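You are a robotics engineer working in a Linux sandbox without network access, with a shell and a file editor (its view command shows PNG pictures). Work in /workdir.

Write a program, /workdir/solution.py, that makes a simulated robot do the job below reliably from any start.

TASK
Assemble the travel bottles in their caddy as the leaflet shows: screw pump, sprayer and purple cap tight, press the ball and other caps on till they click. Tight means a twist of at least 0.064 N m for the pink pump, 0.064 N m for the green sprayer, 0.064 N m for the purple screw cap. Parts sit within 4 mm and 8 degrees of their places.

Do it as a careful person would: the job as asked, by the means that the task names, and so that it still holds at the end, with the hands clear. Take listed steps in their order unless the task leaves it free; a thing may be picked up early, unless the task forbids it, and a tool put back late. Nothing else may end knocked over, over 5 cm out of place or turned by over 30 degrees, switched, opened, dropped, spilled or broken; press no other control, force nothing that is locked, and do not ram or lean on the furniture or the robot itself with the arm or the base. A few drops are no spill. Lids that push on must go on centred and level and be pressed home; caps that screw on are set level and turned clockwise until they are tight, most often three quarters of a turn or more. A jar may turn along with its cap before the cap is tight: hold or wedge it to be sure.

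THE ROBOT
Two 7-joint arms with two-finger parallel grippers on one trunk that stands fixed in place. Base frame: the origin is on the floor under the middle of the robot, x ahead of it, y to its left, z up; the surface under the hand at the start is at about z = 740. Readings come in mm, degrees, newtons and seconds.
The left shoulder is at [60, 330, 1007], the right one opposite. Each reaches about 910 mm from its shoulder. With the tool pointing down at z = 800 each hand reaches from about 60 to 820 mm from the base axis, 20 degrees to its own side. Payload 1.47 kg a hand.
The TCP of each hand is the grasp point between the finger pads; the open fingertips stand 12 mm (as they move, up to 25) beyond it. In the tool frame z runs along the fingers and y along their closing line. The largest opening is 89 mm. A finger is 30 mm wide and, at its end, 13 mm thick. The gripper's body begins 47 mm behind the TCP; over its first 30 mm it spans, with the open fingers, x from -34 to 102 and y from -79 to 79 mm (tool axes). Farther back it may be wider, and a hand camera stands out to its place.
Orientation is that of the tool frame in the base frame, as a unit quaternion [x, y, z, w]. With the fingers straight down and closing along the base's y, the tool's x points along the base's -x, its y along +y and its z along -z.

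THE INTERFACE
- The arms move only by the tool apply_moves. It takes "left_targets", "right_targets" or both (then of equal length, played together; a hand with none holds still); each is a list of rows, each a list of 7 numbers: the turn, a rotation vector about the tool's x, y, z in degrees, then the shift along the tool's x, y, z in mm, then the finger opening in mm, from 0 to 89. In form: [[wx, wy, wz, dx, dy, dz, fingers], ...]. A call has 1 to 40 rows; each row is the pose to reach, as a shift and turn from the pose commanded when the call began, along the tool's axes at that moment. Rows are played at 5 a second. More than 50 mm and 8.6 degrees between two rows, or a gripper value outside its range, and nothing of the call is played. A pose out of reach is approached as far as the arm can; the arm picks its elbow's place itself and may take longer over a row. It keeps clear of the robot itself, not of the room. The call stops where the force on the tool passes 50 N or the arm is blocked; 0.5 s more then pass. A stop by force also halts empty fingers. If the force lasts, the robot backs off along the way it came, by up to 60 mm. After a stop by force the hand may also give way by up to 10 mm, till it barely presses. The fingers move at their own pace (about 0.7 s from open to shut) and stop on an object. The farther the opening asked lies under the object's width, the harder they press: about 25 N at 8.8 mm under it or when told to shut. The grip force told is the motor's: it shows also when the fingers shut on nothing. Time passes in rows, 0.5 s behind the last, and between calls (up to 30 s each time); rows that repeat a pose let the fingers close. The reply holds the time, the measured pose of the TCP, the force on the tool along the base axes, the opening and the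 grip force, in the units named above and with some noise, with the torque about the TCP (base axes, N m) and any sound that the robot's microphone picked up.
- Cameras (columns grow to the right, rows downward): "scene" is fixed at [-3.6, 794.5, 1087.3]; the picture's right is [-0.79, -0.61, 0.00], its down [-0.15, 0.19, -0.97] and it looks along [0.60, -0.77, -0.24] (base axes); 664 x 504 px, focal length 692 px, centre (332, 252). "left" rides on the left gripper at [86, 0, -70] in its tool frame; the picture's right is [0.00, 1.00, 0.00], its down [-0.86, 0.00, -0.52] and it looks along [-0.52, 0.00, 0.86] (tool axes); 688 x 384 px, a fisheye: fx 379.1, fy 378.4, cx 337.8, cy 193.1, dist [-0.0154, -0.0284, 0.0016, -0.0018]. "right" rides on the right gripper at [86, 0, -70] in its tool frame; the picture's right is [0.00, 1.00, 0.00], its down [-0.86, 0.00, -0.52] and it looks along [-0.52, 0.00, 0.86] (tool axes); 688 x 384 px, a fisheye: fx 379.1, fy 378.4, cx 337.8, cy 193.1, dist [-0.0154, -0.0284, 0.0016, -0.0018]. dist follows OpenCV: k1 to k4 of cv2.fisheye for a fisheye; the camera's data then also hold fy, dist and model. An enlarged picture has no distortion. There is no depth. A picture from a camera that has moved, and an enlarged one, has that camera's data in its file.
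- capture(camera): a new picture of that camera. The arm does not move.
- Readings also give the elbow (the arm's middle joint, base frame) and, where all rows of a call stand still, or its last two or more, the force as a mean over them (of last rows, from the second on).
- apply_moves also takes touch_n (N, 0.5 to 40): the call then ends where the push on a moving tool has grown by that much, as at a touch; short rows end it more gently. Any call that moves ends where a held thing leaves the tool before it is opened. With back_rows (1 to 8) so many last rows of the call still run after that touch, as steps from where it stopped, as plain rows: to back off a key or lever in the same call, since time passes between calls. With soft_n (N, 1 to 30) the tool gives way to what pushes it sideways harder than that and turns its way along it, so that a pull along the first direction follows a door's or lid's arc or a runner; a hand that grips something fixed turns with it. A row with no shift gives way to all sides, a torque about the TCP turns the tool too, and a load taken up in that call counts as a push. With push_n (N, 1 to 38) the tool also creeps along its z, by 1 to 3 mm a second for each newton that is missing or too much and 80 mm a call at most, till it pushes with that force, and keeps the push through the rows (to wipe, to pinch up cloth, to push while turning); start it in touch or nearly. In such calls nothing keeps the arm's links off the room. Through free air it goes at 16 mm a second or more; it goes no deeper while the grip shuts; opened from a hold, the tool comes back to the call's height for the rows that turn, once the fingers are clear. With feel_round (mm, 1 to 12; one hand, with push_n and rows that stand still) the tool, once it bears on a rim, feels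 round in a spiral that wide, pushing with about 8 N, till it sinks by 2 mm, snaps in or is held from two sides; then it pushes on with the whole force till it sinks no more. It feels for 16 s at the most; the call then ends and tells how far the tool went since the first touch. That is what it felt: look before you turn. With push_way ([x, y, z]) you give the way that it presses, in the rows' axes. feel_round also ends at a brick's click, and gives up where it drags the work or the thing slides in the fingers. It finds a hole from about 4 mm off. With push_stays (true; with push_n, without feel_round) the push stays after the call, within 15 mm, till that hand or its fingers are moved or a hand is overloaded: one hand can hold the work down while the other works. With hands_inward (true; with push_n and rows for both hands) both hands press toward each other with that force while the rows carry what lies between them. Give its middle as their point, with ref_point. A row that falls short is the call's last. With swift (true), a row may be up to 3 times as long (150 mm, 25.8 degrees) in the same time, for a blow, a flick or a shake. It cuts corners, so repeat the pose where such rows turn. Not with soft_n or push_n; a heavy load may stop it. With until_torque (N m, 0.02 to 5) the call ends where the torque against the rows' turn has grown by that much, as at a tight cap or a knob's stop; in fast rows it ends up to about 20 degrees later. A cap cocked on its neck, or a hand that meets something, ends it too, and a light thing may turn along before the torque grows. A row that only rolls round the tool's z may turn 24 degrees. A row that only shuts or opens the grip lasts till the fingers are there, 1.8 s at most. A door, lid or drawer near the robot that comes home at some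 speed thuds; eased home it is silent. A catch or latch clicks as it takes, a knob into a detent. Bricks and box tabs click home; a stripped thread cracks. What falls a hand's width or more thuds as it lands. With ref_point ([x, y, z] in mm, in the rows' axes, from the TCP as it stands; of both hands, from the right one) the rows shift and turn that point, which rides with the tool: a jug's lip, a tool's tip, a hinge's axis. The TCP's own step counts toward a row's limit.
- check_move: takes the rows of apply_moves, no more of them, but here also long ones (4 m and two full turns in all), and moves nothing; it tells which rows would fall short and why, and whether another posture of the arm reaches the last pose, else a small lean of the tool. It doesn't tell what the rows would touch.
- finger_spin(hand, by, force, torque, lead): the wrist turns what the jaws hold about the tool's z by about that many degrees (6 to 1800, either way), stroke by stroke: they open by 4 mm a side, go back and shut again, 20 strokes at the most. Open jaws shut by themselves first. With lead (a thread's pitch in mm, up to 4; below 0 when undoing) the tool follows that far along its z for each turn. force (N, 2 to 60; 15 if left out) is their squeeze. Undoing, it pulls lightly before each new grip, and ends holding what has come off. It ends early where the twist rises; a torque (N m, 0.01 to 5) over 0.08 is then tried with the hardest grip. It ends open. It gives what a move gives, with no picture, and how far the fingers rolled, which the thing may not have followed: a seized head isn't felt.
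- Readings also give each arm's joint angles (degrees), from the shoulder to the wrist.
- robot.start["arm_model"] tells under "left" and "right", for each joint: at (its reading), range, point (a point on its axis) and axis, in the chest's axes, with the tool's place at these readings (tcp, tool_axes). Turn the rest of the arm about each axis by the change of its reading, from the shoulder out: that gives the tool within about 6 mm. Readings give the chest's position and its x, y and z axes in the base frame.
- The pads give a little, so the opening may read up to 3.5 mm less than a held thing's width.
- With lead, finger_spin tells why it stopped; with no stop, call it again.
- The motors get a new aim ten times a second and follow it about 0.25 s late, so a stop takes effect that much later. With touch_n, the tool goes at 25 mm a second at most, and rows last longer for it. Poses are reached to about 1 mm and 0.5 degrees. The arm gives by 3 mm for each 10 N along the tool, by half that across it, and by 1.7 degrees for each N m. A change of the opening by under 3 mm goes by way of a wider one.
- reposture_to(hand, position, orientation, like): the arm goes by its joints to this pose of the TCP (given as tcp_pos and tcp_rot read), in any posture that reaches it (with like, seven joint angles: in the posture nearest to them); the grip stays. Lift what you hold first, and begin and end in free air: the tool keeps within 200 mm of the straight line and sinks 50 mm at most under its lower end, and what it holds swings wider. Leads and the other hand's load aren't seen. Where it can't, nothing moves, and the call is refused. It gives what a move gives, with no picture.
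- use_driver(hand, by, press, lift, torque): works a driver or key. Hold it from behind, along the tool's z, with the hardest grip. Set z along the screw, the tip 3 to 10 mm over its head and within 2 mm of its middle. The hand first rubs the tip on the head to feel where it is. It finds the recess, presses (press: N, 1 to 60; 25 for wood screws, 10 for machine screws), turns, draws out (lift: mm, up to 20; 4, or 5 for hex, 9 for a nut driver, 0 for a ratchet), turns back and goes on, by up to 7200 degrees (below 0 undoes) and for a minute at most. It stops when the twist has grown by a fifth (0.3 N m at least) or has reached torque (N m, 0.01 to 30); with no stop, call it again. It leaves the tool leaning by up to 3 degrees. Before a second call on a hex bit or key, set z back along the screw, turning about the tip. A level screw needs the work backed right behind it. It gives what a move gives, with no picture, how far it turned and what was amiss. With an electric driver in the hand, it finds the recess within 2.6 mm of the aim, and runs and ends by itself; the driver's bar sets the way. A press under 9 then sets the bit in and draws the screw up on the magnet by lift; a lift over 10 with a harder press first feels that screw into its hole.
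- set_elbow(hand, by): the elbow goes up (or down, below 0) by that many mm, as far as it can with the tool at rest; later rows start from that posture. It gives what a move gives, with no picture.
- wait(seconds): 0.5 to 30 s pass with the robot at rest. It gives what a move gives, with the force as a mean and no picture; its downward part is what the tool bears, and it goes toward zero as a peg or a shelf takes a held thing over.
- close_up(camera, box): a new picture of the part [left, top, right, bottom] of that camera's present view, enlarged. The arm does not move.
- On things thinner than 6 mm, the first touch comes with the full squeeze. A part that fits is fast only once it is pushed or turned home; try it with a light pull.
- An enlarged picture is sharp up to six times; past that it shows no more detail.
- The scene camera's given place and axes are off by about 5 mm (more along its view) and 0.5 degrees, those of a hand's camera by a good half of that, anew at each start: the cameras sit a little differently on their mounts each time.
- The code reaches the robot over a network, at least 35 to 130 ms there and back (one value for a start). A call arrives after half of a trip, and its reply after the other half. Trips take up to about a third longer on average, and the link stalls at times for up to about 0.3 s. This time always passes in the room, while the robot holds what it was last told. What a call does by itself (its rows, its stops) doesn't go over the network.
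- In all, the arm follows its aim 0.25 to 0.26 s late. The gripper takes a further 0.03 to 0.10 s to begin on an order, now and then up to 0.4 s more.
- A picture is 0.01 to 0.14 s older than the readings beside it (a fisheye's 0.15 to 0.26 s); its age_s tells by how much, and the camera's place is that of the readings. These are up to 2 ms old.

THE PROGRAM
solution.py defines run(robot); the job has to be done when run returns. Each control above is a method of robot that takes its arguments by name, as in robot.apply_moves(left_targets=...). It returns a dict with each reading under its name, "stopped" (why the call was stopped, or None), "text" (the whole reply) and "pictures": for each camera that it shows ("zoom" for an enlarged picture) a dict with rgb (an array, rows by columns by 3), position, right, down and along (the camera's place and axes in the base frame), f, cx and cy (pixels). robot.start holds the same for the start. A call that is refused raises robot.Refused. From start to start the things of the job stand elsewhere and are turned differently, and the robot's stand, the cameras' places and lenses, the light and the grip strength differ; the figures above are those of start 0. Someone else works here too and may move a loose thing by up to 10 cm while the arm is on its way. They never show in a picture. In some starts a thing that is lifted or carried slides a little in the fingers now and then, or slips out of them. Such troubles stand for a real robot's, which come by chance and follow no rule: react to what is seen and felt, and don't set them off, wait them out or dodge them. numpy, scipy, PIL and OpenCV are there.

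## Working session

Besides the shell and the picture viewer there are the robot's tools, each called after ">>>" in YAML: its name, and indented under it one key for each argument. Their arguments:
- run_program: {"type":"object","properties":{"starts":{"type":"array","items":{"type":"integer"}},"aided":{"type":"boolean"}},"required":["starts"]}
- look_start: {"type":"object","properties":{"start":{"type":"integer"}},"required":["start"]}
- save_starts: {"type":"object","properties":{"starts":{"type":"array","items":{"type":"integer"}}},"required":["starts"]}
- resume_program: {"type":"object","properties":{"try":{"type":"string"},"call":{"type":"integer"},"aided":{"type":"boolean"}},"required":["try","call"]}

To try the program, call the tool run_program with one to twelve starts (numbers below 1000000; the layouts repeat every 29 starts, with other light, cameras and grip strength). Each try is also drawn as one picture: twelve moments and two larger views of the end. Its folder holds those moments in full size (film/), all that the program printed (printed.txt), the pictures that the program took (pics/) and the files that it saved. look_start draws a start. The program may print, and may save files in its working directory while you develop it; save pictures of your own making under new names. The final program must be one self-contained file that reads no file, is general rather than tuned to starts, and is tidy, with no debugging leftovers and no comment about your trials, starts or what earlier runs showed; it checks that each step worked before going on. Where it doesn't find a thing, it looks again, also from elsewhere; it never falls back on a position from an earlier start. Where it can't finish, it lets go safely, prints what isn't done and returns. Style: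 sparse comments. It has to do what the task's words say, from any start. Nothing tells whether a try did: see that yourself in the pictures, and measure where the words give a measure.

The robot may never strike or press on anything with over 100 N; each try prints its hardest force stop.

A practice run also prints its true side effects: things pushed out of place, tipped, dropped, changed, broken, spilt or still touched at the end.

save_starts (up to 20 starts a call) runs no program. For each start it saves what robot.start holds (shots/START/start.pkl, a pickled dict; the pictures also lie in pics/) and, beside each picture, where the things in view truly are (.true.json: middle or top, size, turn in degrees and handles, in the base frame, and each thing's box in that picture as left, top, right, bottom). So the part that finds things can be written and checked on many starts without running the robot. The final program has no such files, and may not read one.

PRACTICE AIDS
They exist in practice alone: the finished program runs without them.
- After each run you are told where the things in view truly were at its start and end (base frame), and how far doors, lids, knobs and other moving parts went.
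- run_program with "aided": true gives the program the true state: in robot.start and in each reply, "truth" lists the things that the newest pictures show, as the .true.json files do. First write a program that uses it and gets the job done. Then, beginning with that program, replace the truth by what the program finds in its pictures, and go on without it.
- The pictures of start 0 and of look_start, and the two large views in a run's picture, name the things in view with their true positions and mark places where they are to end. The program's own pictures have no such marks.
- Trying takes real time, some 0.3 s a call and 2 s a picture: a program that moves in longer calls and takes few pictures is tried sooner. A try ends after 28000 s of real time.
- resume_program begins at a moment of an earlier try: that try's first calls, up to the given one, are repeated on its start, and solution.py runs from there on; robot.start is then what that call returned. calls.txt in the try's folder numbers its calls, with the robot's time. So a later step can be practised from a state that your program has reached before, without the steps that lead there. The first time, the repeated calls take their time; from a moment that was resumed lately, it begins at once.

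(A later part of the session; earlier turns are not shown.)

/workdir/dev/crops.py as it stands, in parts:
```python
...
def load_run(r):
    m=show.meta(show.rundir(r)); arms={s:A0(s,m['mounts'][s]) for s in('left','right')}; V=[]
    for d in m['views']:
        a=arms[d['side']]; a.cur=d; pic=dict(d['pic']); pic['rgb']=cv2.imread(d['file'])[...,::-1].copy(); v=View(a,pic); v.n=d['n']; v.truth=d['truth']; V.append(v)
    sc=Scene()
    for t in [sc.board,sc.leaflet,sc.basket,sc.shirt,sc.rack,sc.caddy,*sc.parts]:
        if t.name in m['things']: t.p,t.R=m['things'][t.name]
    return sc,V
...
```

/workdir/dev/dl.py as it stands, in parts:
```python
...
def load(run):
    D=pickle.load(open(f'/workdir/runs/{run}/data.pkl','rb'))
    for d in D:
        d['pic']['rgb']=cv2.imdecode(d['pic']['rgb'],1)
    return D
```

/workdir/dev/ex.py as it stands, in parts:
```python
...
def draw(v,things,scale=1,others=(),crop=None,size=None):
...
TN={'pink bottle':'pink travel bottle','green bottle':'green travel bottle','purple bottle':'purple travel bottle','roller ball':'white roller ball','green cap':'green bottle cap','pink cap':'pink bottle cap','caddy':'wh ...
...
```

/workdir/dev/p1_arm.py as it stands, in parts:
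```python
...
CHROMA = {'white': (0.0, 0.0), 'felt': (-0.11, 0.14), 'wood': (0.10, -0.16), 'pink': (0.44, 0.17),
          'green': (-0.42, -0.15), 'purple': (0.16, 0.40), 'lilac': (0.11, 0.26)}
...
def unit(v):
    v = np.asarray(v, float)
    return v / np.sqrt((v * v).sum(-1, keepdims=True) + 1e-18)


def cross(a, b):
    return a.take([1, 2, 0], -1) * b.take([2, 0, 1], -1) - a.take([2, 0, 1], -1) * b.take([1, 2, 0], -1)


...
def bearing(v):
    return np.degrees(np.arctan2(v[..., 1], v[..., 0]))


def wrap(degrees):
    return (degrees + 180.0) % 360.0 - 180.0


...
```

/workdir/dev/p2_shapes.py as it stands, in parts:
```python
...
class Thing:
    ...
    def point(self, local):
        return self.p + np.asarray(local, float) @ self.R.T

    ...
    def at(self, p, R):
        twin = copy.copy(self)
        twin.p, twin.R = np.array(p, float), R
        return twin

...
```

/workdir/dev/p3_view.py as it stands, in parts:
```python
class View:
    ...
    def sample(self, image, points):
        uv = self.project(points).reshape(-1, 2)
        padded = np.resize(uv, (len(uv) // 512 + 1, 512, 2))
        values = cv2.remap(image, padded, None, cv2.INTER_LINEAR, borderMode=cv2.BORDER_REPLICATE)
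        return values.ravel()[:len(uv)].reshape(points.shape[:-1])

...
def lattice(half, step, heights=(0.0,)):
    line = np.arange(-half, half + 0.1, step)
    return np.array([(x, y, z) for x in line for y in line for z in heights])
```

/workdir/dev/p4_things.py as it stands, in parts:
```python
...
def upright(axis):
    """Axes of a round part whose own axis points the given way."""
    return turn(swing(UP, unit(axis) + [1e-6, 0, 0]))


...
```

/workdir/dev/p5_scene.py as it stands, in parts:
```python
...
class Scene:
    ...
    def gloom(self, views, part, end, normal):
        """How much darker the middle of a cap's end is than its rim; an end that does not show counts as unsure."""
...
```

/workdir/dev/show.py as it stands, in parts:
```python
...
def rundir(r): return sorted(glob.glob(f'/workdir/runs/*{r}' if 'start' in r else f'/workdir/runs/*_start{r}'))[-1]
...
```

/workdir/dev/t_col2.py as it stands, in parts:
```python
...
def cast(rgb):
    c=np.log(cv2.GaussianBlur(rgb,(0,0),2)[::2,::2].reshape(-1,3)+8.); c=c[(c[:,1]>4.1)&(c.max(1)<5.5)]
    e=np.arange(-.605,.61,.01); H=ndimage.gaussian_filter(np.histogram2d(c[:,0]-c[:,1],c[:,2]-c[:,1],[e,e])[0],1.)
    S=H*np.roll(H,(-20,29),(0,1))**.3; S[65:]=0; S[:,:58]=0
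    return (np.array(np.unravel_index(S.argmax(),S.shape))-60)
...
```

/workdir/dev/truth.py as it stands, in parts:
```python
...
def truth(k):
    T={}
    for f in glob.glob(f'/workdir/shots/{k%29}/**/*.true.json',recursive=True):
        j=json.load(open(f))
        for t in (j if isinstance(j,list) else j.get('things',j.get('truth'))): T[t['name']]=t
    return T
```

```bash
cd /workdir/dev; sed -n 1,330p p7_job.py
```

```text
class Job:
    def __init__(self, robot):
        self.robot, self.reply = robot, robot.start
        self.arms = [Arm(self, 'left'), Arm(self, 'right')]
        self.scene = Scene()
        self.finished, self.setbacks = [], collections.Counter()
        self.current = self.scene.caddy
        self.clicked = self.unsure = False

    def call(self, name, **arguments):
        reply = getattr(self.robot, name)(**arguments)
        if 'left_tcp_pos' in reply:
            self.reply = reply
        self.clicked |= 'snap' in reply['text'] or 'click' in reply['text']
        return reply

    # Getting about

    def together(self, goals):
        paths = [arm.path([goal]) for arm, goal in zip(self.arms, goals)]
        count = max(map(len, paths))
        rows = {f'{arm.side}_targets': arm.rows(path + path[-1:] * (count - len(path))) for arm, path in zip(self.arms, paths)}
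        reply = self.call('apply_moves', **rows)
        for arm, path in zip(self.arms, paths):
            arm.arrived(path[-1], reply)

    def parking(self, arm):
        p = np.array([300.0, 600.0 * arm.sign, 1060.0])
        return p, attitude(arm.outward(p))

    def park(self, arm):
        if np.linalg.norm(arm.aim_p - self.parking(arm)[0]) > 20:
            self.route(arm, *self.parking(arm))

    def make_room(self, arm):
        self.park(self.arms[arm is self.arms[0]])
        if arm.cramped():
            arm.unwind()

    def travel(self, arm, p, R):
        self.make_room(arm)
        self.route(arm, p, R)

    def route(self, arm, p, R):
        path = self.clear_path(arm, p, R)
        if not path:
            arm.unwind()
            path = self.clear_path(arm, p, R)
        if not path:
            raise Trouble(f'the {arm.side} arm finds no clear way')
        if arm.play(path):
            raise Trouble(f'the {arm.side} arm was stopped on its way')

    def clear_path(self, arm, p, R):
        """The lowest way to a pose that is clear; far ways lead over all loose things."""
        scene, points = self.scene, arm.points()
        things = scene.things()
        ends, axes = np.array([arm.aim_p, p]), np.array([arm.aim_R, R])
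        need = min(14.0, scene.room(points, ends, axes, things).min() - 2.0)
        heights = ends[:, 2]
        if np.linalg.norm((p - arm.aim_p)[:2]) > 80:
            heights = np.maximum(heights, scene.board.p[2] + 130.0 - (axes[:, 2] @ points.T).min(1))
        for rise, draw in ((0, 0), (40, 0), (40, 80), (100, 40), (160, 140)):
            over = [np.array([*q[:2], max(z, heights.min() + rise)]) for q, z in zip(ends, heights)]
            over = [arm.drawn_in(q, M, draw) if q[2] > end[2] else q for q, M, end in zip(over, axes, ends)]
            goals = [(over[0], arm.aim_R)] * 2 * int(over[0][2] > ends[0, 2]) + [(over[1], R)]
            goals += [(over[1], R), (p, R)] * int(over[1][2] > p[2])
            fine_p, fine_R = (np.array(column) for column in zip(*arm.path(goals, 16.0)))
            if scene.room(points, fine_p, fine_R, things).min() >= need and arm.can_follow(arm.path(goals)):
                return arm.path(goals)
        return None

    # Looking

    def survey_views(self, shift):
        """Pictures of the board and its surroundings from both hands, high above it."""
        views = []
        for x, y, z, yaw, lean in SURVEY:
            goals = []
            for arm in self.arms:
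                R = attitude(yaw * arm.sign, [0.0, -lean, 0.0])
                p = self.scene.board.p * [1, 1, 0] + [x + shift, y * arm.sign, z]
                goals.append((arm.drawn_in(p, R), R))
            self.together(goals)
            views += [arm.look() for arm in self.arms]
        return views

    def first_survey(self):
        self.together([(np.array([300.0, 170.0 * arm.sign, 1080.0]), attitude(-160.0 * arm.sign)) for arm in self.arms])
        views = [arm.look() for arm in self.arms]
        self.balance(views)
        self.scene.find_board(views)
        views += self.survey_views(0.0)
        self.balance(views)
        calibrate(self.arms, views, self.scene.board)
        self.scene.find_furniture(views)
        self.find_all(views)

    def balance(self, views):
        for arm in self.arms:
            arm.cast = colour_cast([view for view in views if view.arm is arm])
        for view in views:
            view.layers.clear()

    def find_all(self, views):
        self.together([self.parking(arm) for arm in self.arms])
        self.scene.find_rack(views)
        self.scene.find_caddy(views)
        self.finished = [part for part in self.finished if part in self.scene.mounted]
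        held = [arm.part for arm in self.arms]
        self.scene.find_parts(views, [part for part in self.scene.loose() if part not in held])
        self.unsure = False

    def survey(self, shift):
        for arm in self.arms:
            self.park(arm)
        self.find_all(self.survey_views(shift))

    def examine(self, arm, thing, points):
        """Two enlarged pictures of a thing from different sides; of a lying cap, one of each end."""
        scene, target = self.scene, points.mean(0)
        outward = arm.outward(target)
        leans = [np.zeros(3), *np.concatenate([lean * heading(outward + np.arange(0.0, 360.0, 45.0)) for lean in (15, 30, 45)])]
        yaws, leans = np.tile(np.arange(-135, 136, 22.5), len(leans)), np.repeat(leans, 13, 0)
        R = attitude(outward + yaws, leans)
        p = target - R @ ([30.0, 55.0 * arm.sign, 150.0] if arm.load else [0.0, 0.0, 130.0])
        rays = unit(p + R @ LENS - target)
        cost = strain(arm, p, R)
        free = np.flatnonzero(np.isfinite(cost))
        cost[free[scene.room(arm.points(), p[free], R[free], scene.things()) < 15]] = np.inf
        probes = thing.centre + lattice(8, 8, (6.0,))
        for k in np.flatnonzero(np.isfinite(cost)):
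            cost[k] += 6 * np.any([t.hides(p[k] + R[k] @ LENS, probes) for t in scene.things(thing)], 0).mean()
        lying, facing = abs(thing.axis[2]) < 0.7, rays @ thing.axis
        sight = cross(rays, thing.axis) if lying else rays
        pairs = abs(yaws[:, None] - yaws) / 200 + np.maximum(35 - angle(sight[:, None], sight), 0) / 4
        if lying and getattr(thing, 'kind', '') == 'cap':
            cost += 8.0 * np.maximum(0.78 - abs(facing), 0)
            pairs = np.where(facing[:, None] * facing < 0, 0.0, 3.0 + pairs)
        views, last = [], None
        for _ in range(6):
            total = cost + (pairs[last] if views else (pairs + cost).min(1) + abs(yaws - arm.wrist_now()) / 200)
            k = total.argmin()
            if len(views) == 2 or np.isinf(total[k]):
                break
            try:
                self.travel(arm, p[k], R[k])
                views, last = views + [arm.look(points)], k
            except Trouble:
                cost[alike(R, R[k], 25.0)] = np.inf
        if not views:
            raise Trouble(f'no good view of the {thing.name}')
        return views

    # Planning

    def taking(self, arm, part, holds, *without):
        lift = 80.0 if part.kind == 'pump' and part.axis[2] > 0.7 else 55.0
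        stances = Stances(self.scene, arm, part, holds, self.scene.things(part, *without), lift)
        for R in part.tried:
            stances.shun(R, 2.0)
        return stances

    def seating(self, arm, part, holds):
        return Stances(self.scene, arm, self.scene.seat(part), holds, self.scene.things(part), self.scene.headroom(part))

    def plan(self, part, limit=COMFORT, confirm=True):
        """The best way to bring a part to its seat with one hold."""
        holds = Holds.of(part)
        chains = [[self.taking(arm, part, holds), self.seating(arm, part, holds)] for arm in self.arms]
        return cheapest(holds, chains, limit, confirm)

    def best_shelf(self, part, held, holds, firsts, onward):
        """The best place to put a part down at, and the plan for it.

        held: the part as it is gripped. firsts: the stances that come before, for each arm that may do it.
        onward: whether it has to go on to its seat from there."""
        scene, things, own = self.scene, self.scene.things(part), Holds.of(part)
        seats = [self.seating(arm, part, own) for arm in self.arms]
        limit, best = 3 * COMFORT, None
        for place in scene.shelves(part, self.arms):
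            rest = 0.0
            if onward:
                rest = cheapest(own, [[Stances(scene, s.arm, place, own, things, 55.0), s] for s in seats], COMFORT, False)
                rest = rest[0] if rest else np.inf
            if rest < limit:
                chains = [[*firsts[arm], Stances(scene, arm, held.at(place.p, place.R), holds, things, 40.0)] for arm in firsts]
                found = cheapest(holds, chains, limit - rest, False)
                if found:
                    limit, best = rest + found[0], (place, found[2])
        return best

    # Taking and putting

    def close_on(self, arm, part, p, R):
        """From over a part, with open fingers: down, and shut."""
        if arm.steer(p, R, touch_n=4.0) and np.linalg.norm(arm.pose()[0] - p) > 2.0:
            raise Trouble(f'something is in the way to the {part.name}')
        arm.trim(p, 0.9)
        arm.grip(0.0)
        if not arm.grips(part):
            raise Trouble(f'the fingers missed the {part.name}')

    def take(self, part, found):
        _, hold, (stances, *_) = found
        arm, (p, R, back) = stances.arm, stances.pose(hold)
        before = stances.part.at(part.p, part.R)
        part.tried.append(R)
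        arm.opening = before.spread
        self.travel(arm, p + back, R)
        self.scene.check_loose([arm.look(part.point(part.corners))], part)
        change = turn(swing(before.axis, part.axis))
        p, R = part.centre + change @ (p - before.centre), change @ R
        arm.steer(p + 0.5 * back, R)
        self.close_on(arm, before, p, R)
        self.scene.ball_out |= part.kind == 'ball'
        place = part.at(part.p, part.R)
        arm.hold(before.at(part.p, part.R))
        arm.part, part.p, part.handled = part, None, True
        arm.go(arm.aim_p + 6.0 * unit(back))
        if arm.play(self.way_out(arm, back), touch_n=2.5) and arm.grips(before):
            arm.steer(p, touch_n=3.0)
            self.release(arm, place)
            raise Trouble(f'the {part.name} is caught')
        if not arm.grips(before):
            raise Trouble(f'the {part.name} has slipped out')
        part.tried.clear()
        return arm

    def way_out(self, arm, back):
        """Lifts what has been gripped: straight, or first sideways where something hangs over it."""
        ways = []
        for side in [np.zeros(3), *40.0 * heading(np.arange(0.0, 360.0, 45.0))]:
            goals = arm.aim_p + [np.zeros(3), side, side + back]
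            p = np.concatenate([np.linspace(a, b, 24) for a, b in zip(goals, goals[1:])])
            room = self.scene.room(arm.points(), p, np.tile(arm.aim_R, (len(p), 1, 1)), self.scene.things(), 4.0)
            ways.append((3.0 * min(room.min(), 1.5) + room[24:].mean() - 2.0 * side.any(), goals[2 - side.any():]))
        return arm.path([(p, arm.aim_R) for p in max(ways, key=lambda way: way[0])[1]], 20.0)

    def check_load(self, arm):
        """Measures how the part lies in the hand; a large shift is taken to be a slide along the fingers."""
        before, kept, slid = arm.held(), arm.held(), arm.held()
        views = [arm.look(before.point(before.corners))]
        if not arm.grips(arm.load):
            raise Trouble(f'the {arm.part.name} has slipped out')
        axes = views[0].R
        score = fit(kept, views, (2, 1.5, 1), 0.3, (0.2, 0.5, 0.2), axes=axes)
        slid.p = sweep(before, views, [before.R], np.arange(-4.0, 16.0)[:, None] * axes[:, 2], 1.5).p
        if fit(slid, views, (3, 2, 1.5), (0.2, 0.3, 1.0), (0.2, 2.0, 0.2), axes=axes) > max(1.3 * score, 0.4):
            arm.hold(slid)
        elif score > 0.3:
            arm.hold(kept)

    def bring(self, arm, place, lift):
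        """Brings the held part over a place; returns the tool pose that sets it down there."""
        holds = Holds.present(arm)
        stances = Stances(self.scene, arm, arm.load.at(place.p, place.R), holds, self.scene.things(), lift)
        if not cheapest(holds, [[stances]]):
            raise Trouble(f'the {place.name} cannot be put in place as it is held')
        p, R, back = stances.pose(0)
        self.travel(arm, p + back, R)
        return p, R

    def insert(self, arm, seated, R):
        """Lowers the held part onto its seat; where it lands on the rim, it tries again close by."""
        part = arm.part
        entry = seated + (part.entry - part.rest + 3.5) * UP
        over = np.array([*seated[:2], arm.pose()[0][2]])
        arm.steer(over, R)
        arm.trim(over, 1.0)
        if arm.steer(entry, touch_n=3.0):
            raise Trouble(f'the {part.name} met something on its way down')
        for offset in [np.zeros(3), *1.8 * heading(np.arange(0.0, 720.0, 144.0)), *3.5 * heading(np.arange(0.0, 1080.0, 108.0))]:
            arm.trim(entry + offset, 0.5)
            arm.push(4.0, 12 + part.entry - part.rest)
            height = arm.pose()[0][2] - seated[2]
            if not arm.grips(part) or height < part.home - part.rest - 5.0:
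                break
            if height < 3.0 + 2.0 * (part.kind == 'bottle'):
                return
            arm.go(arm.aim_p + (entry[2] - arm.pose()[0][2]) * UP)
        raise Trouble(f'the {part.name} did not go in')

    def release(self, arm, placed):
        part = arm.part
        arm.grip(arm.load.spread)
        part.p, part.R = placed.p, placed.R
        arm.part = arm.load = None
        arm.go(arm.aim_p + 50.0 * UP, step=25.0)

    def put_on(self, arm):
        scene, part = self.scene, arm.part
        mouth = scene.foot(part.cup) + lattice(22, 22, (part.entry - 24.0, part.entry))
        views = self.examine(arm, scene.seat(part), mouth)
        for view in views:
            view.cover([arm.load.point(solid.corners) for solid in part.body])
        scene.check_caddy(views, part.cup)
        self.check_load(arm)
        seated, R = self.bring(arm, scene.seat(part), scene.headroom(part))
        self.clicked = False
        self.insert(arm, seated, R)
        if part.kind != 'bottle' and not part.screws and not self.clicked:
            arm.push(PRESS, 12)
        self.release(arm, scene.seat(part))
        scene.mounted.append(part)
        if part.kind == 'bottle' or self.clicked and not part.screws:
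            scene.check_mounted([arm.look(self.surroundings(part))], part)
            self.finished.append(part)

    def put_down(self, arm, place):
        """Sets the held part down on the board."""
        arm.part.shelved.append(place.centre)
        self.check_load(arm)
        p, R = self.bring(arm, place, 40.0)
        arm.steer(p + 4.0 * UP, R, touch_n=3.0)
        arm.push(2.5, 14)
        if arm.pose()[0][2] > p[2] + 20.0:
            raise Trouble(f'something is in the way of the {place.name}')
        self.release(arm, arm.held())

    def shelve(self, arm):
        for onward in (True, False):
            found = self.best_shelf(arm.part, arm.load, Holds.present(arm), {arm: []}, onward)
            if found:
                return self.put_down(arm, found[0])
        raise Trouble(f'no place to put the {arm.part.name} down')

    def relay(self, part, onward):
```

```bash
cd /workdir/dev; sed -n 331,600p p7_job.py; cat devwrap.py crops.py ex.py show.py x_caps.py
```

```text
        """Moves a part to a handier place on the board, if there is a way."""
        for limit, held in itertools.product((0.6 * COMFORT, 1.5 * COMFORT), part.variants()):
            holds = Holds.of(held)
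            firsts = {arm: [self.taking(arm, held, holds)] for arm in self.arms}
            while cheapest(holds, list(firsts.values()), limit):
                place, chain = self.best_shelf(part, held, holds, firsts, onward) or (None, None)
                if not place:
                    break
                found = cheapest(holds, [chain], limit + COMFORT)
                if found:
                    self.put_down(self.take(part, found), place)
                    return True
                del firsts[chain[0].arm]
        return False

    def study(self, part, arm=None):
        arm = arm or min(self.arms, key=lambda a: np.linalg.norm(part.p - a.shoulder))
        self.scene.check_loose(self.examine(arm, part, part.point(part.corners)), part)

    def free(self, part):
        """Moves a neighbour that keeps the fingers from a part."""
        holds = Holds.of(part)

        def takeable(*without):
            return cheapest(holds, [[self.taking(arm, part, holds, *without)] for arm in self.arms], COMFORT, False)

        near = [p for p in self.scene.loose() if p is not part and p.p is not None and p.kind != 'ball']
        near.sort(key=lambda p: np.linalg.norm(p.centre - part.centre))
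        for other in [] if takeable() else near[:3]:
            if takeable(other):
                self.study(other)
                if self.relay(other, False):
                    return True
        return False

    def fetch(self, todo):
        """Takes up one of the parts, or makes that easier."""
        scene = self.scene
        seen = [part for part in todo if part.p is not None]
        if not seen:
            raise Trouble(f'the {todo[0].name} is not in sight')
        seen.sort(key=lambda p: self.setbacks[p] + abs(p.axis[2]).round() / 2)
        plans = ((part, self.plan(part, confirm=False)) for part in seen)
        part, found = next((pair for pair in plans if pair[1]), (seen[0], None))
        self.current = part
        self.study(part, found and found[2][0].arm)
        if scene.sits(part, scene.foot(part.cup)):
            part.R = np.eye(3)
            scene.mounted.append(part)
            return
        found = self.plan(part)
        if not found and (self.relay(part, True) or self.free(part)):
            self.setbacks[part] += 0.5
            return
        found = found or self.plan(part, np.inf)
        if not found:
            raise Trouble(f'no way to bring the {part.name} to its place')
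        self.put_on(self.take(part, found))

    # The caddy

    def shortfall(self, p, R):
        """For places of the caddy: by how much its cups are too near the board's edge or too far for the arms."""
        cups = p[:, None] + np.array(list(CUPS.values()))[:, None] * R[:, None, :, 0]
        spare = np.max([ARM_REACH - arm.stretch(cups + 150.0 * UP, DOWN_TOOL) for arm in self.arms], 0)
        return (np.maximum(12 - self.scene.inset(cups), 0) + np.maximum(14 - spare, 0)).max(1)

    def steady_caddy(self):
        """Slides the caddy a little, so that it cannot tip over the board's edge when pressed, and is in reach."""
        scene, caddy = self.scene, self.scene.caddy
        shifts = lattice(36, 4)
        shifts, turns = (np.array(c) for c in zip(*[(s, a) for s in shifts[np.hypot(*shifts.T[:2]) < 37] for a in range(-24, 25, 4)]))
        now = self.shortfall(caddy.p[None], caddy.R[None])[0]
        cost = self.shortfall(caddy.p + shifts, yawed(turns) @ caddy.R) + np.hypot(*shifts.T[:2]) / 12 + abs(turns) / 10
        steps, rim = np.linspace(0, 1, 6), shell((-92, 92), (-28, 28), (8, 8.1), 8)
        others = scene.things(caddy, *scene.mounted)
        for k in [k for k in np.argsort(cost)[:2000] if cost[k] < now - 3]:
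            places = [caddy.at(caddy.p + t * shifts[k], yawed(t * turns[k]) @ caddy.R) for t in steps]
            room = scene.room(rim, *(np.array(c) for c in zip(*[(c.p, c.R) for c in places])), others)
            if room.min() > min(room[0], 6.0) - 0.5 and self.drag(places):
                return

    def drag(self, places):
        """Pinches a cup and draws the caddy through the places, if the hand has room."""
        scene, caddy, options = self.scene, self.scene.caddy, []
        for arm, x, flip in [(arm, x, flip) for arm in self.arms for x in CUPS.values() for flip in (0.0, 180.0)]:
            grip = np.array([x, 0.0, 18.0 + fingertip(42.0)])
            p, R = np.array([c.point(grip) for c in places]), attitude([bearing(c.R[:, 0]) + flip for c in places])
            if scene.room(hand_points(caddy.spread), p, R, scene.things(caddy)).min() > 2.5:
                options.append((strain(arm, p + 50.0 * UP, R).max() + abs(x) / 100, arm, grip, p, R))
        cost, arm, grip, p, R = min(options, key=lambda option: option[0], default=[np.inf] * 5)
        if np.isinf(cost):
            return False
        arm.opening = caddy.spread
        self.travel(arm, p[0] + 70.0 * UP, R[0])
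        scene.check_caddy([arm.look(caddy.point(caddy.corners))])
        self.close_on(arm, caddy, caddy.point(grip), R[0])
        arm.play([(q - p[0] + arm.aim_p + UP, M) for q, M in zip(p, R)], touch_n=8.0)
        arm.grip(caddy.spread)
        arm.go(arm.aim_p + 70.0 * UP, step=25.0)
        scene.shift_caddy(places[-1].p, places[-1].R)
        scene.check_caddy([arm.look(caddy.point(caddy.corners))])
        return True

    # Fastening

    def top_grip(self, part):
        """Where the tool, pointing down, holds a part that has been put on."""
        return part.p + (max(part.grip[1] - 18.0, 2.5) + fingertip(2 * part.radius)) * UP

    def surroundings(self, part):
        return self.scene.foot(part.cup) + lattice(20, 20, (20.0, 110.0))

    def free_turn(self, arm, part, p, opening):
        """The widest clockwise sweep of the wrist over a part: its first bearing and its size."""
        yaws = arm.outward(p) + np.arange(135.0, -136.0, -22.5)
        room = self.scene.room(hand_points(opening), np.tile(p - 6.0 * UP, (len(yaws), 1)), attitude(yaws),
                               self.scene.things(*self.scene.stack(part.cup)))
        labels, count = ndimage.label(room > 3.0)
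        if not count:
            raise Trouble(f'no room over the {part.name}')
        free = yaws[labels == np.bincount(labels[labels > 0]).argmax()]
        size = min(np.ptp(free), 225.0)
        return free.mean() + size / 2, size

    def handiest(self, p):
        return min(self.arms, key=lambda arm: arm.stretch(p, DOWN_TOOL))

    def fasten(self, part):
        self.current, arm = part, self.handiest(part.p)
        arm.opening = part.spread
        self.scene.check_mounted(self.examine(arm, part, self.surroundings(part)), part)
        if part.screws:
            self.screw(arm, part)
        elif part.kind != 'bottle':
            self.press(arm, part)
        self.finished.append(part)

    def press(self, arm, part):
        """Presses a part home with the shut fingertips."""
        top = part.p + (part.corners[:, 2].max() + 3.0 + fingertip(0.0)) * UP
        yaw, size = self.free_turn(arm, part, top, 10)
        arm.opening, self.clicked = 0.0, False
        self.travel(arm, top + 25.0 * UP, attitude(yaw - size / 2))
        arm.steer(top + 2.0 * UP, touch_n=3.0)
        arm.push(4.0, 10)
        arm.push(8.0 if part.kind == 'ball' else PRESS + 6.0, 12)
        arm.go(arm.aim_p + 45.0 * UP, step=25.0)
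        arm.grip(part.spread)
        height = self.scene.check_mounted([arm.look(self.surroundings(part))], part)
        if not self.clicked and height > part.home + 1.5:
            raise Trouble(f'the {part.name} did not click')

    def stroke(self, arm, degrees, step):
        """Turns clockwise under pressure; returns how far, and whether the twist stopped it."""
        arm.push(SCREW_PUSH, 5)
        before = arm.pose()[1]
        cut = arm.play(arm.rolled(degrees, step), push_n=SCREW_PUSH, until_torque=TIGHT)
        turned = (bearing(before[:, 0]) - bearing(arm.pose()[1][:, 0]) + 20.0) % 360.0 - 20.0
        return turned, bool(cut) and 'torque' in cut

    def screw(self, arm, part):
        """Screws a part on till the twist stops a quick stroke and then a slow one."""
        yaw, size = self.free_turn(arm, part, self.top_grip(part), part.spread)
        self.travel(arm, self.top_grip(part) + 45.0 * UP, attitude(yaw))
        stopped = tight = False
        for _ in range(12):
            self.close_on(arm, part, self.top_grip(part), attitude(yaw))
            axle, used = arm.pose()[0], 0.0
            while used < size - 30.0 and not tight:
                turned, cut = self.stroke(arm, *((30.0, 3.0) if stopped else (size - used, 15.0)))
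                used, stopped, tight = used + max(turned, 5.0), cut, cut and stopped
            arm.steer(np.array([*axle[:2], arm.pose()[0][2] + 1.0]))
            arm.grip(part.spread)
            arm.go(arm.aim_p + 30.0 * UP, step=15.0)
            views = [arm.look(self.surroundings(part))]
            arm.go(R=attitude(yaw - (size if used < size / 2 else 0.0) / 2))
            views.append(arm.look(self.surroundings(part)))
            height = self.scene.check_mounted(views, part)
            if tight and height < part.home + 2.5:
                arm.go(arm.aim_p + 20.0 * UP)
                return
            tight = False
            arm.go(R=attitude(yaw))
        raise Trouble(f'the {part.name} does not get tight')

    # The whole job

    def withdraw(self):
        """After a setback: the hands let go of what they do not carry, and rise."""
        for arm in self.arms:
            if arm.part and not arm.grips(arm.load):
                arm.part = arm.load = None
            if not arm.part and arm.opening < arm.reading('width') + 1.0:
                arm.grip(min(max(arm.reading('width') + 10.0, 25.0), 89.0))
            if arm.aim_p[2] < 950.0:
                arm.go(arm.drawn_in(arm.aim_p + 70.0 * UP, arm.aim_R), step=25.0)

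    def advance(self, todo):
        """Does the next thing towards having the parts of a step fast."""
        carrier = next((arm for arm in self.arms if arm.part), None)
        resting = [part for part in todo if part in self.scene.mounted]
        if carrier and carrier.part in todo and carrier.load.spread == carrier.part.spread and self.setbacks[carrier.part] % 2 >= 1:
            self.put_on(carrier)
            self.unsure = False
        elif carrier:
            self.shelve(carrier)
        elif self.unsure:
            self.survey((0.0, -50.0, 50.0)[int(sum(self.setbacks.values())) % 3])
        elif resting:
            self.fasten(resting[0])
        else:
            self.fetch(todo)

    def inspect(self):
        """A last look at the top of each bottle."""
        scene = self.scene
        points = scene.caddy.point(shell((-80, 80), (-20, 20), (0, 110), 200))
        views = self.examine(self.handiest(scene.caddy.p), scene.caddy, points + 40.0 * UP)
        for cup in CUPS:
            self.current = part = scene.stack(cup)[-1]
            self.finished.remove(part)
            if scene.check_mounted(views, part) > part.home + 3.0:
                raise Trouble(f'the {part.name} is not home')
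            self.finished.append(part)

    def work(self):
        self.first_survey()
        while max(self.setbacks.values(), default=0) < PATIENCE:
            steps = [[part for part in step if part not in self.finished] for step in self.scene.steps]
            try:
                if not any(steps):
                    return self.inspect()
                if self.current is self.scene.caddy and not self.unsure:
                    self.steady_caddy()
                self.advance(next(filter(None, steps)))
            except (Trouble, self.robot.Refused) as trouble:
                print(f'Setback: {trouble}.')
                self.setbacks[self.current] += 1
                self.unsure = True
                self.withdraw()

    def leave(self):
        self.withdraw()
        for arm in self.arms:
            if arm.part:
                self.shelve(arm)
            self.park(arm)


def run(robot):
    job = Job(robot)
    for task in (job.work, job.leave):
        try:
            task()
        except (Trouble, robot.Refused) as trouble:
            print(f'Stopped: {trouble}.')
    missing = [part.name for part in job.scene.parts if part not in job.finished]
    print(f'Not done: {", ".join(missing)}.' if missing else 'All parts are in place and fast.')


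# ======== development only ========
import pickle as _pk, time as _t, traceback as _tb, json as _js
np.set_printoptions(precision=1, suppress=True, linewidth=200)
_L = open('log.txt', 'w', buffering=1); _S = dict(depth=0, n=0, truth={}, views=[], quiet=0)
_TN = {'pink bottle': 'pink travel bottle', 'green bottle': 'green travel bottle', 'purple bottle': 'purple travel bottle', 'roller ball': 'white roller ball', 'green cap': 'green bottle cap', 'pink cap': 'pink bottle cap', 'caddy': 'white bottle caddy', 'rack': 'wooden pump rack', 'board': 'blue felt board'}
def LOG(*a): print(' ' * _S['depth'] + ' '.join(str(x) for x in a), file=_L)
def _short(x):
    if isinstance(x, Thing): return x.name
    if isinstance(x, Arm): return x.side
    if isinstance(x, (float, np.floating)): return '%.2f' % x
    if isinstance(x, np.ndarray): return str(x) if x.shape == (3,) else ('yaw%.0f/lean%.0f' % (yaw_and_lean(x)[0], angle(x[:, 2], -UP)) if x.shape == (3, 3) else '')
    if isinstance(x, (list, tuple)): return '(' + ','.join(_short(v) for v in x[:4]) + ')'
    if isinstance(x, Stances): return x.arm.side
    if isinstance(x, View): return 'v%d' % x.n
    return str(x)[:60] if isinstance(x, (int, str, bool, np.integer, np.bool_)) or x is None else ''
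def _trace(cls, names):
    for name in names:
        if not hasattr(cls, name): continue
        def wrap_(f, name=name):
            def g(self, *a, **k):
                LOG('>', name, *[_short(x) for x in a]); _S['depth'] += 1; t = _t.process_time()
                if name in ('find_parts', 'find_furniture', 'find_board', 'find_rack_'): _S['quiet'] += 1
                try:
                    r = f(self, *a, **k)
                    if r is not None or _t.process_time() - t > 1: LOG('=', name, _short(r), 'cpu %.1f' % (_t.process_time() - t))
                    return r
                except Trouble as e:
                    if not getattr(e, 'told', 0): e.told = 1; LOG('!! TROUBLE', e); print('TROUBLE', _S['n'], e)
                    raise
                finally:
                    _S['depth'] -= 1
                    if name in ('find_parts', 'find_furniture', 'find_board', 'find_rack_'): _S['quiet'] -= 1
                    if name == 'find_parts':
                        for q in self.things(): LOG('   found', q.name, _where(q))
            return g
        setattr(cls, name, wrap_(getattr(cls, name)))
_trace(Job, [n for n in vars(Job) if not n.startswith('_') and n not in 'call clear_path together parking park travel make_room taking seating shortfall handiest top_grip surroundings balance work advance'.split()])
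_trace(Scene, 'find_parts find_furniture find_board find_caddy check_caddy check_mounted check_loose'.split())
def _where(q):
    s = 'p%s tilt %.1f az %.0f' % (q.p, angle(q.axis, UP), bearing(q.axis) if angle(q.axis, UP) > 3 else bearing(q.R[:, 0]))
    t = _S['truth'].get(_TN.get(q.name, q.name))
    if t and (isinstance(q, Part) or q.name in ('caddy', 'rack') or 'bottle' in q.name):
        z = {'caddy': 14, 'rack': 32, 'roller ball': 10.5}.get(q.name, 38 if 'bottle' in q.name else (q.corners[:, 2].min() + q.corners[:, 2].max()) / 2)
        s += ' ERR%s truetilt %s' % (q.point([0, 0, z]) - t['centre'], t['tilt'])
    return s
_fit = fit
def fit(thing, views, *a, **k):
    c = thing.centre; r = _fit(thing, views, *a, **k)
    if not _S['quiet']:
        LOG('fit', thing.name, [v.n for v in views], 'like %.2f' % r, 'moved', thing.centre - c, _where(thing))
        others = k.get('others', a[3] if len(a) > 3 else ())
        for v in views:
            if v.dist is None: v.marks.append(v.project(thing.outline(v, others)[0]).astype(np.float16))
    return r
_vi = View.__init__
def _view(self, arm, picture):
    _vi(self, arm, picture); self.n = _S['n']; self.marks = []
    _S['views'].append(dict(n=self.n, side=arm.side, pose=arm.pose(), width=arm.reading('width'), marks=self.marks, truth=dict(_S['truth']),
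                            pic={k: v for k, v in picture.items() if k != 'rgb'}))
View.__init__ = _view
class _Robot:
    def __init__(s, robot):
        s.robot, s.start, s.Refused = robot, robot.start, robot.Refused
    def __getattr__(s, name):
        def f(**k):
            _S['n'] += 1
            try: r = getattr(s.robot, name)(**k)
            except s.Refused as e: LOG('#%d' % _S['n'], name, 'REFUSED', e); raise
            for t in r.get('truth') or []: _S['truth'][t['name']] = t
            extra = [l[:260] for l in r['text'].split('\n') if l and not l.startswith(('left_', 'right_', 'chest', 'time', 'left joints', 'right joints'))]
            sides = [h for h in ('left', 'right') if h + '_targets' in k]
            opts = {a: v for a, v in k.items() if 'targets' not in a and a != 'push_way'}
            if name == 'check_move':
                if 'fall short' in r['text']: LOG('#%d' % _S['n'], 'check', extra)
            elif sides:
                h = sides[0]
                LOG('#%d' % _S['n'], h[0], len(k[h + '_targets']), opts or '', 't%.0f' % r['time'], np.array(r[h + '_tcp_pos']), 'F', np.array(r[h + '_contact_force']), 'Tz', r[h + '_ft_torque'][2],
                    'w', r[h + '_width'], 'g', r[h + '_gripper_force'], 'j', np.array(r[h + '_joint angles']).round().astype(int), extra or '')
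            elif name == 'reposture_to': LOG('#%d' % _S['n'], 'REPOSTURE', k['hand'], 't%.0f' % r['time'], np.array(r[k['hand'] + '_tcp_pos']), np.array(r[k['hand'] + '_joint angles']).round().astype(int), r[k['hand'] + '_elbow'], extra)
            elif name not in ('wait', 'capture', 'close_up') or 'heard' in r['text']: LOG('#%d' % _S['n'], name, opts, extra)
            return r
        return f
_run = run
_ji = Job.__init__
def _job(self, robot): _ji(self, robot); _S['job'] = self
Job.__init__ = _job
def run(robot):
    t = _t.time()
    try: _run(_Robot(robot))
    except Exception: LOG(_tb.format_exc()); print(_tb.format_exc()[-600:])
    j = _S['job']
    _pk.dump(dict(views=_S['views'], mounts={a.side: (a.mount, a.cast) for a in j.arms}, things={t.name: (t.p, t.R) for t in [j.scene.board, *j.scene.things()]}), open('meta.pkl', 'wb'))
    print('finished', len(j.finished), 'calls', _S['n'], 'sim', j.reply.get('time'), 'cpu %.0f' % _t.process_time())
exec(open('/workdir/dev/ex.py').read())
import show
class A0:
    def __init__(s,side,m): s.side=side; s.mount,s.cast=m; s.cur=None
    def pose(s): return s.cur['pose']
    def reading(s,n): return s.cur['width']
def load_run(r):
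    m=show.meta(show.rundir(r)); arms={s:A0(s,m['mounts'][s]) for s in('left','right')}; V=[]
    for d in m['views']:
        a=arms[d['side']]; a.cur=d; pic=dict(d['pic']); pic['rgb']=cv2.imread(d['file'])[...,::-1].copy(); v=View(a,pic); v.n=d['n']; v.truth=d['truth']; V.append(v)
    sc=Scene()
    for t in [sc.board,sc.leaflet,sc.basket,sc.shirt,sc.rack,sc.caddy,*sc.parts]:
        if t.name in m['things']: t.p,t.R=m['things'][t.name]
    return sc,V
if __name__=='__main__':
    ims=[]
    for a in sys.argv[1:]:
        r,name=a.split(':'); sc,V=load_run(r); name=name.replace('_',' '); c=np.array(truth(int(r.split('start')[-1]))[TN.get(name,name)]['centre'])
        vs=sorted([v for v in V[2:] if v.clear(c[None])[0]],key=lambda v:v.pixel_size(c))[:4]
        for v in vs: ims.append(draw(v,[t for t in sc.things() if t.name in(name,'leaflet','shirt','basket')],3,crop=(c,90),size=340))
        ims+=[ims[-1]*0]*(4-len(vs))
    cat('/workdir/dev/v.png',ims,4,1)
import sys,time,glob
for f in sorted(glob.glob('/workdir/dev/p[1-9]_*.py')): exec(compile(open(f).read(),f,'exec'))
exec(open('/workdir/dev/fake.py').read())
np.set_printoptions(precision=2,suppress=True,linewidth=200)
def draw(v,things,scale=1,others=(),crop=None,size=None):
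    im=cv2.resize(v.rgb[...,::-1],None,fx=scale,fy=scale,interpolation=cv2.INTER_CUBIC)
    for t in things:
        P,N,C=t.outline(v,others)
        for u in v.project(P): cv2.circle(im,tuple((((u+.5)*scale-.5)*16).astype(int).tolist()),14,(0,0,255) if 'pink' not in t.name else (0,255,255),-1,cv2.LINE_AA,4)
    if crop is not None:
        c=((v.project(crop[0])+.5)*scale); h=int(crop[1]/v.pixel_size(crop[0])*scale)
        im=cv2.getRectSubPix(im,(2*h,2*h),(float(c[0]),float(c[1])))
        if size: im=cv2.resize(im,(size,size),interpolation=cv2.INTER_AREA if 2*h>size else cv2.INTER_CUBIC)
    return im
def prep(run):
    V,arms=views(View,run); T={}
    for v in V: T.update(v.truth)
    S=[v for v in V if v.tag in('survey','start')]
    for a in arms.values(): a.cast=colour_cast([v for v in S if v.arm is a])
    b=T['blue felt board']; board=make_board().at([*b['centre'][:2],748],turn([0,0,b['yaw']]))
    calibrate(list(arms.values()),S,board)
    for v in V: v.place()
    return V,S,arms,T,board
TN={'pink bottle':'pink travel bottle','green bottle':'green travel bottle','purple bottle':'purple travel bottle','roller ball':'white roller ball','green cap':'green bottle cap','pink cap':'pink bottle cap','caddy':'white bottle caddy','rack':'wooden pump rack','board':'blue felt board'}
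def mid(t): return t.point((t.corners.min(0)+t.corners.max(0))/2) if t.name!='roller ball' else t.point([0,0,10.5])
def from_truth(part,T,views):
    t=T[TN.get(part.name,part.name)]; m=(part.corners.min(0)+part.corners.max(0))/2; best=None
    for s in((1,-1) if t['tilt']>5 else (1,)):
        a=np.cos(np.radians(t['tilt']))*UP+np.sin(np.radians(t['tilt']))*heading(np.array(t['yaw']+90.*s)); R=upright(a)
        q=part.at(np.array(t['centre'])-R@m,R); sc=fit(q,views)
        if best is None or sc>best[0]: best=sc,q
    return best
import sys,pickle,glob,cv2,numpy as np
sys.path.insert(0,'/workdir/dev'); from cat import cat
def rundir(r): return sorted(glob.glob(f'/workdir/runs/*{r}' if 'start' in r else f'/workdir/runs/*_start{r}'))[-1]
def meta(d):
    m=pickle.load(open(d+'/meta.pkl','rb')); files=sorted((f for f in glob.glob(d+'/pics/*.png') if 'scene' not in f),key=lambda f:(int(f.split('/')[-1].split('_')[0]),f))
    assert len(files)==len(m['views']),(len(files),len(m['views']))
    for v,f in zip(m['views'],files): v['file']=f
    return m
if __name__=='__main__':
    ims=[]; d=None
    for a in sys.argv[3:]:
        if a.startswith('s'): d=rundir(a[1:] if 'start' not in a else a[1:]); M={v['n']:v for v in meta(d)['views']}; continue
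        n=int(a); im=cv2.imread(M[n]['file']); s=int(sys.argv[2])/max(im.shape[:2]); im=cv2.resize(im,None,fx=s,fy=s,interpolation=cv2.INTER_AREA if s<1 else cv2.INTER_CUBIC)
        marks=M[n]['marks']
        for k,m in enumerate(marks):
            for u in m.astype(float): cv2.circle(im,tuple((((u+.5)*s-.5)*16).astype(int).tolist()),14,[(0,0,255),(0,255,255),(255,255,0),(0,255,0)][(len(marks)-1-k)%4],-1,cv2.LINE_AA,4)
        cv2.putText(im,a,(4,16),0,.6,(255,255,255),2); ims.append(im)
    cat('/workdir/dev/v.png',ims,int(sys.argv[1]),1)

def _w(self):
    import pickle
    self.first_survey(); out=[]
    for part in self.scene.parts:
        if part.kind=='cap' and abs(part.axis[2])<0.5:
            for arm in self.arms:
                try:
                    views=self.examine(arm,part,part.point(part.corners)); self.scene.check_loose(views,part)
                    out.append(dict(name=part.name,p=part.p,R=part.R,views=[v.n for v in views]))
                except Trouble as e: print(e)
    pickle.dump(out,open('caps.pkl','wb'))
Job.work = _w
Job.leave = lambda self: None
```

```bash
cd /workdir/dev; cat > t_caps.py <<'E'
import pickle
exec(open('crops.py').read().split("if __name__")[0])
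ims=[]
for r in '150 152 155 160 170 171 172 173'.split():
    sc,V=load_run(r); M={v.n:v for v in V}
    for c in pickle.load(open(show.rundir(r)+'/caps.pkl','rb')):
        part=next(p for p in sc.parts if p.name==c['name']).at(c['p'],c['R'])
        t=truth(int(r))[TN.get(part.name,part.name)]
        good=abs(wrap(bearing(part.axis)-(t['yaw']-90)))<90
        H=part.corners[:,2].max()
        if not good: part.p,part.R=part.point([0,0,H]),upright(-part.axis)
        ends=part.point([[0,0,0],[0,0,H]])
        vs=[M[n] for n in c['views']]
        print(r,part.name,'good',good,'tilt',t['tilt'],[ (v.n,round(float(unit(v.eye-part.centre)@part.axis),2)) for v in vs], 'gloom open %.2f top %.2f'%(sc.gloom(vs,part,ends[0],-part.axis),sc.gloom(vs,part,ends[1],part.axis)))
        for v in sorted(vs,key=lambda v:unit(v.eye-part.centre)@part.axis):
            im=draw(v,[],1,crop=(part.centre,28),size=170); cv2.putText(im,r,(2,12),0,.45,(255,255,255),1); ims.append(im)
cat('/workdir/dev/v.png',ims,8,1)
E
python3 t_caps.py
```

```text
150 purple screw cap good False tilt 90 [(35, 0.75), (39, 0.82)] gloom open 0.20 top 0.43
150 purple screw cap good False tilt 90 [(45, -0.8), (49, 0.79)] gloom open -0.12 top 0.27
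152 pink cap good True tilt 90 [(36, -0.75), (40, 0.66)] gloom open 0.17 top 0.31
152 pink cap good True tilt 90 [(47, -0.76), (51, 0.68)] gloom open 0.00 top 0.37
155 green cap good True tilt 90 [(35, -0.76), (39, 0.42)] gloom open -0.24 top -0.10
155 green cap good True tilt 90 [(45, -0.78), (49, 0.42)] gloom open 0.11 top -0.07
160 pink cap good True tilt 90 [(35, -0.1), (39, 0.64)] gloom open 0.20 top -0.04
160 pink cap good False tilt 90 [(45, -0.44), (49, 0.65)] gloom open -0.33 top 0.15
170 purple screw cap good True tilt 90 [(36, -0.74), (40, -0.79)] gloom open 0.28 top 0.20
170 purple screw cap good True tilt 90 [(46, 0.33), (50, -0.8)] gloom open 0.39 top -0.07
171 purple screw cap good False tilt 90 [(35, 0.68), (39, -0.78)] gloom open -0.03 top 0.34
171 purple screw cap good False tilt 90 [(45, 0.8), (49, -0.79)] gloom open 0.05 top -0.06
172 green cap good False tilt 90 [(35, -0.42), (39, 0.76)] gloom open -0.28 top -0.02
172 green cap good False tilt 90 [(45, -0.4), (49, 0.76)] gloom open -0.04 top 0.33
173 purple screw cap good False tilt 90 [(35, 0.77), (39, -0.79)] gloom open -0.14 top 0.27
173 purple screw cap good False tilt 90 [(45, 0.78), (49, -0.76)] gloom open 0.10 top 0.27
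173 green cap good True tilt 90 [(55, -0.48), (61, 0.64)] gloom open 0.30 top -0.04
173 green cap good True tilt 90 [(67, 0.76), (71, -0.78)] gloom open 0.10 top -0.05
```

View /workdir/dev/v.png

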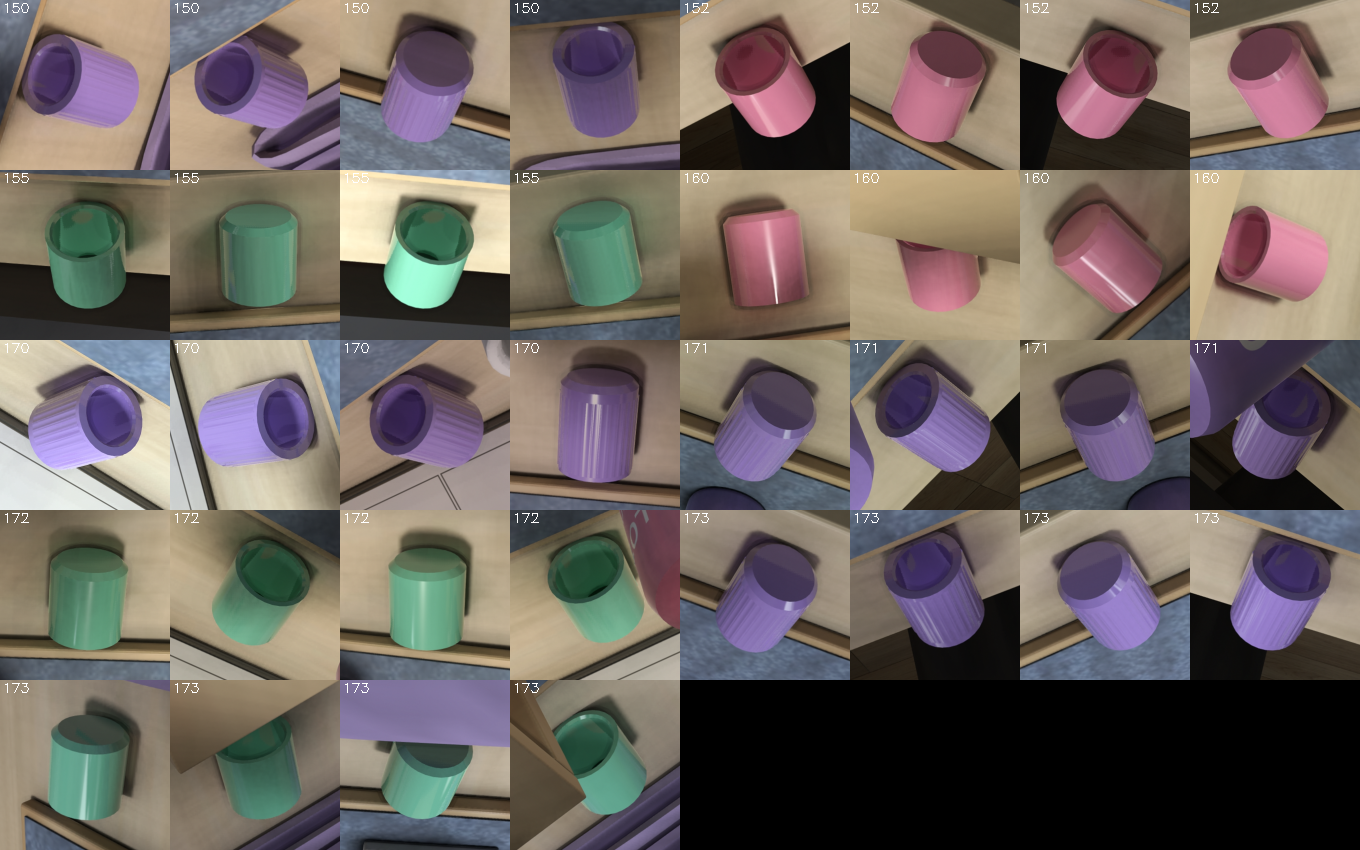

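```bash
cd /workdir/dev; cat > t_caps2.py <<'E'
import pickle
exec(open('crops.py').read().split("if __name__")[0])
def sat(v,pts,colour):
    L=np.log(cv2.GaussianBlur(v.rgb.astype(np.float32),(0,0),0.7)+2.0); ch=L[...,::2]-L[...,1:2]-v.arm.cast.astype(np.float32)
    own=np.array(CHROMA[colour],np.float32); return v.sample(ch@(own/(own@own)),pts)
for r in '150 152 155 160 170 171 172 173'.split():
    sc,V=load_run(r); M={v.n:v for v in V}
    for c in pickle.load(open(show.rundir(r)+'/caps.pkl','rb')):
        part=next(p for p in sc.parts if p.name==c['name']).at(c['p'],c['R'])
        t=truth(int(r))[TN.get(part.name,part.name)]
        good=abs(wrap(bearing(part.axis)-(t['yaw']-90)))<90
        H=part.corners[:,2].max()
        if not good: part.p,part.R=part.point([0,0,H]),upright(-part.axis)
        ends=part.point([[0,0,0],[0,0,H]])
        out=[]
        for v in sorted([M[n] for n in c['views']],key=lambda v:unit(v.eye-part.centre)@part.axis):
            f=unit(v.eye-part.centre)@part.axis; e=ends[int(f>0)]
            d=lattice(6,2); d=d[np.hypot(*d.T[:2])<7]@part.R.T
            toward=unit((v.eye-part.centre)-((v.eye-part.centre)@part.axis)*part.axis)
            side=part.point([0,0,H/2])+12.5*toward+d@np.eye(3)*0
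            across=cross(toward,part.axis)
            side=np.array([part.point([0,0,z])+12.5*(np.cos(a)*toward+np.sin(a)*across) for z in np.linspace(4,H-4,5) for a in np.linspace(-.9,.9,7)])
            s=sat(v,e+d,part.colour); w=sat(v,side,part.colour)
            out.append('f%5.2f end %.2f/%.2f side %.2f ratio %.2f'%(f,np.median(s),np.percentile(s,75),np.median(w),np.median(s)/np.median(w)))
        print(r,part.name[:6],t['yaw'],' | '.join(out))
E
python3 t_caps2.py
```

```text
150 purple 177.0 f 0.75 end 1.67/1.81 side 1.12 ratio 1.49 | f 0.82 end 1.73/1.83 side 1.09 ratio 1.59
150 purple 177.0 f-0.80 end 0.81/0.83 side 1.10 ratio 0.74 | f 0.79 end 1.71/1.80 side 1.10 ratio 1.55
152 pink c -98.0 f-0.75 end 1.84/1.90 side 1.10 ratio 1.67 | f 0.66 end 1.16/1.17 side 1.10 ratio 1.05
152 pink c -98.0 f-0.76 end 1.91/1.95 side 1.09 ratio 1.75 | f 0.68 end 1.14/1.16 side 1.08 ratio 1.06
155 green  -94.0 f-0.76 end 1.68/1.72 side 1.19 ratio 1.41 | f 0.42 end 0.92/0.94 side 1.07 ratio 0.86
155 green  -94.0 f-0.78 end 1.66/1.70 side 1.06 ratio 1.56 | f 0.42 end 1.00/1.02 side 1.09 ratio 0.91
160 pink c -90.0 f-0.10 end 0.90/0.98 side 1.16 ratio 0.77 | f 0.64 end 0.07/0.08 side 1.07 ratio 0.07
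160 pink c -90.0 f-0.44 end 0.92/1.00 side 1.14 ratio 0.81 | f 0.65 end 1.80/1.87 side 1.06 ratio 1.70
170 purple 85.0 f-0.79 end 1.73/1.79 side 0.88 ratio 1.96 | f-0.74 end 1.79/1.85 side 0.94 ratio 1.90
170 purple 85.0 f-0.80 end 1.88/1.95 side 0.91 ratio 2.07 | f 0.33 end 0.67/0.69 side 1.02 ratio 0.65
171 purple 82.0 f-0.78 end 0.74/0.87 side 1.05 ratio 0.70 | f 0.68 end 1.80/1.93 side 1.12 ratio 1.61
171 purple 82.0 f-0.79 end 0.78/1.09 side 1.03 ratio 0.76 | f 0.80 end 1.84/1.89 side 1.10 ratio 1.67
172 green  -95.0 f-0.42 end 0.87/0.94 side 1.13 ratio 0.77 | f 0.76 end 1.85/1.92 side 1.01 ratio 1.83
172 green  -95.0 f-0.40 end 0.63/0.89 side 1.07 ratio 0.59 | f 0.76 end 1.79/1.91 side 1.00 ratio 1.79
173 purple 87.0 f-0.79 end 1.06/1.10 side 1.02 ratio 1.04 | f 0.77 end 1.73/1.79 side 1.09 ratio 1.59
173 purple 87.0 f-0.76 end 1.03/1.06 side 1.03 ratio 0.99 | f 0.78 end 1.75/1.82 side 1.09 ratio 1.61
173 green  174.0 f-0.48 end 0.32/0.36 side 1.11 ratio 0.29 | f 0.64 end -0.10/1.06 side 1.13 ratio -0.09
173 green  174.0 f-0.78 end -0.44/0.55 side 1.04 ratio -0.42 | f 0.76 end 1.68/1.80 side 1.11 ratio 1.51
```

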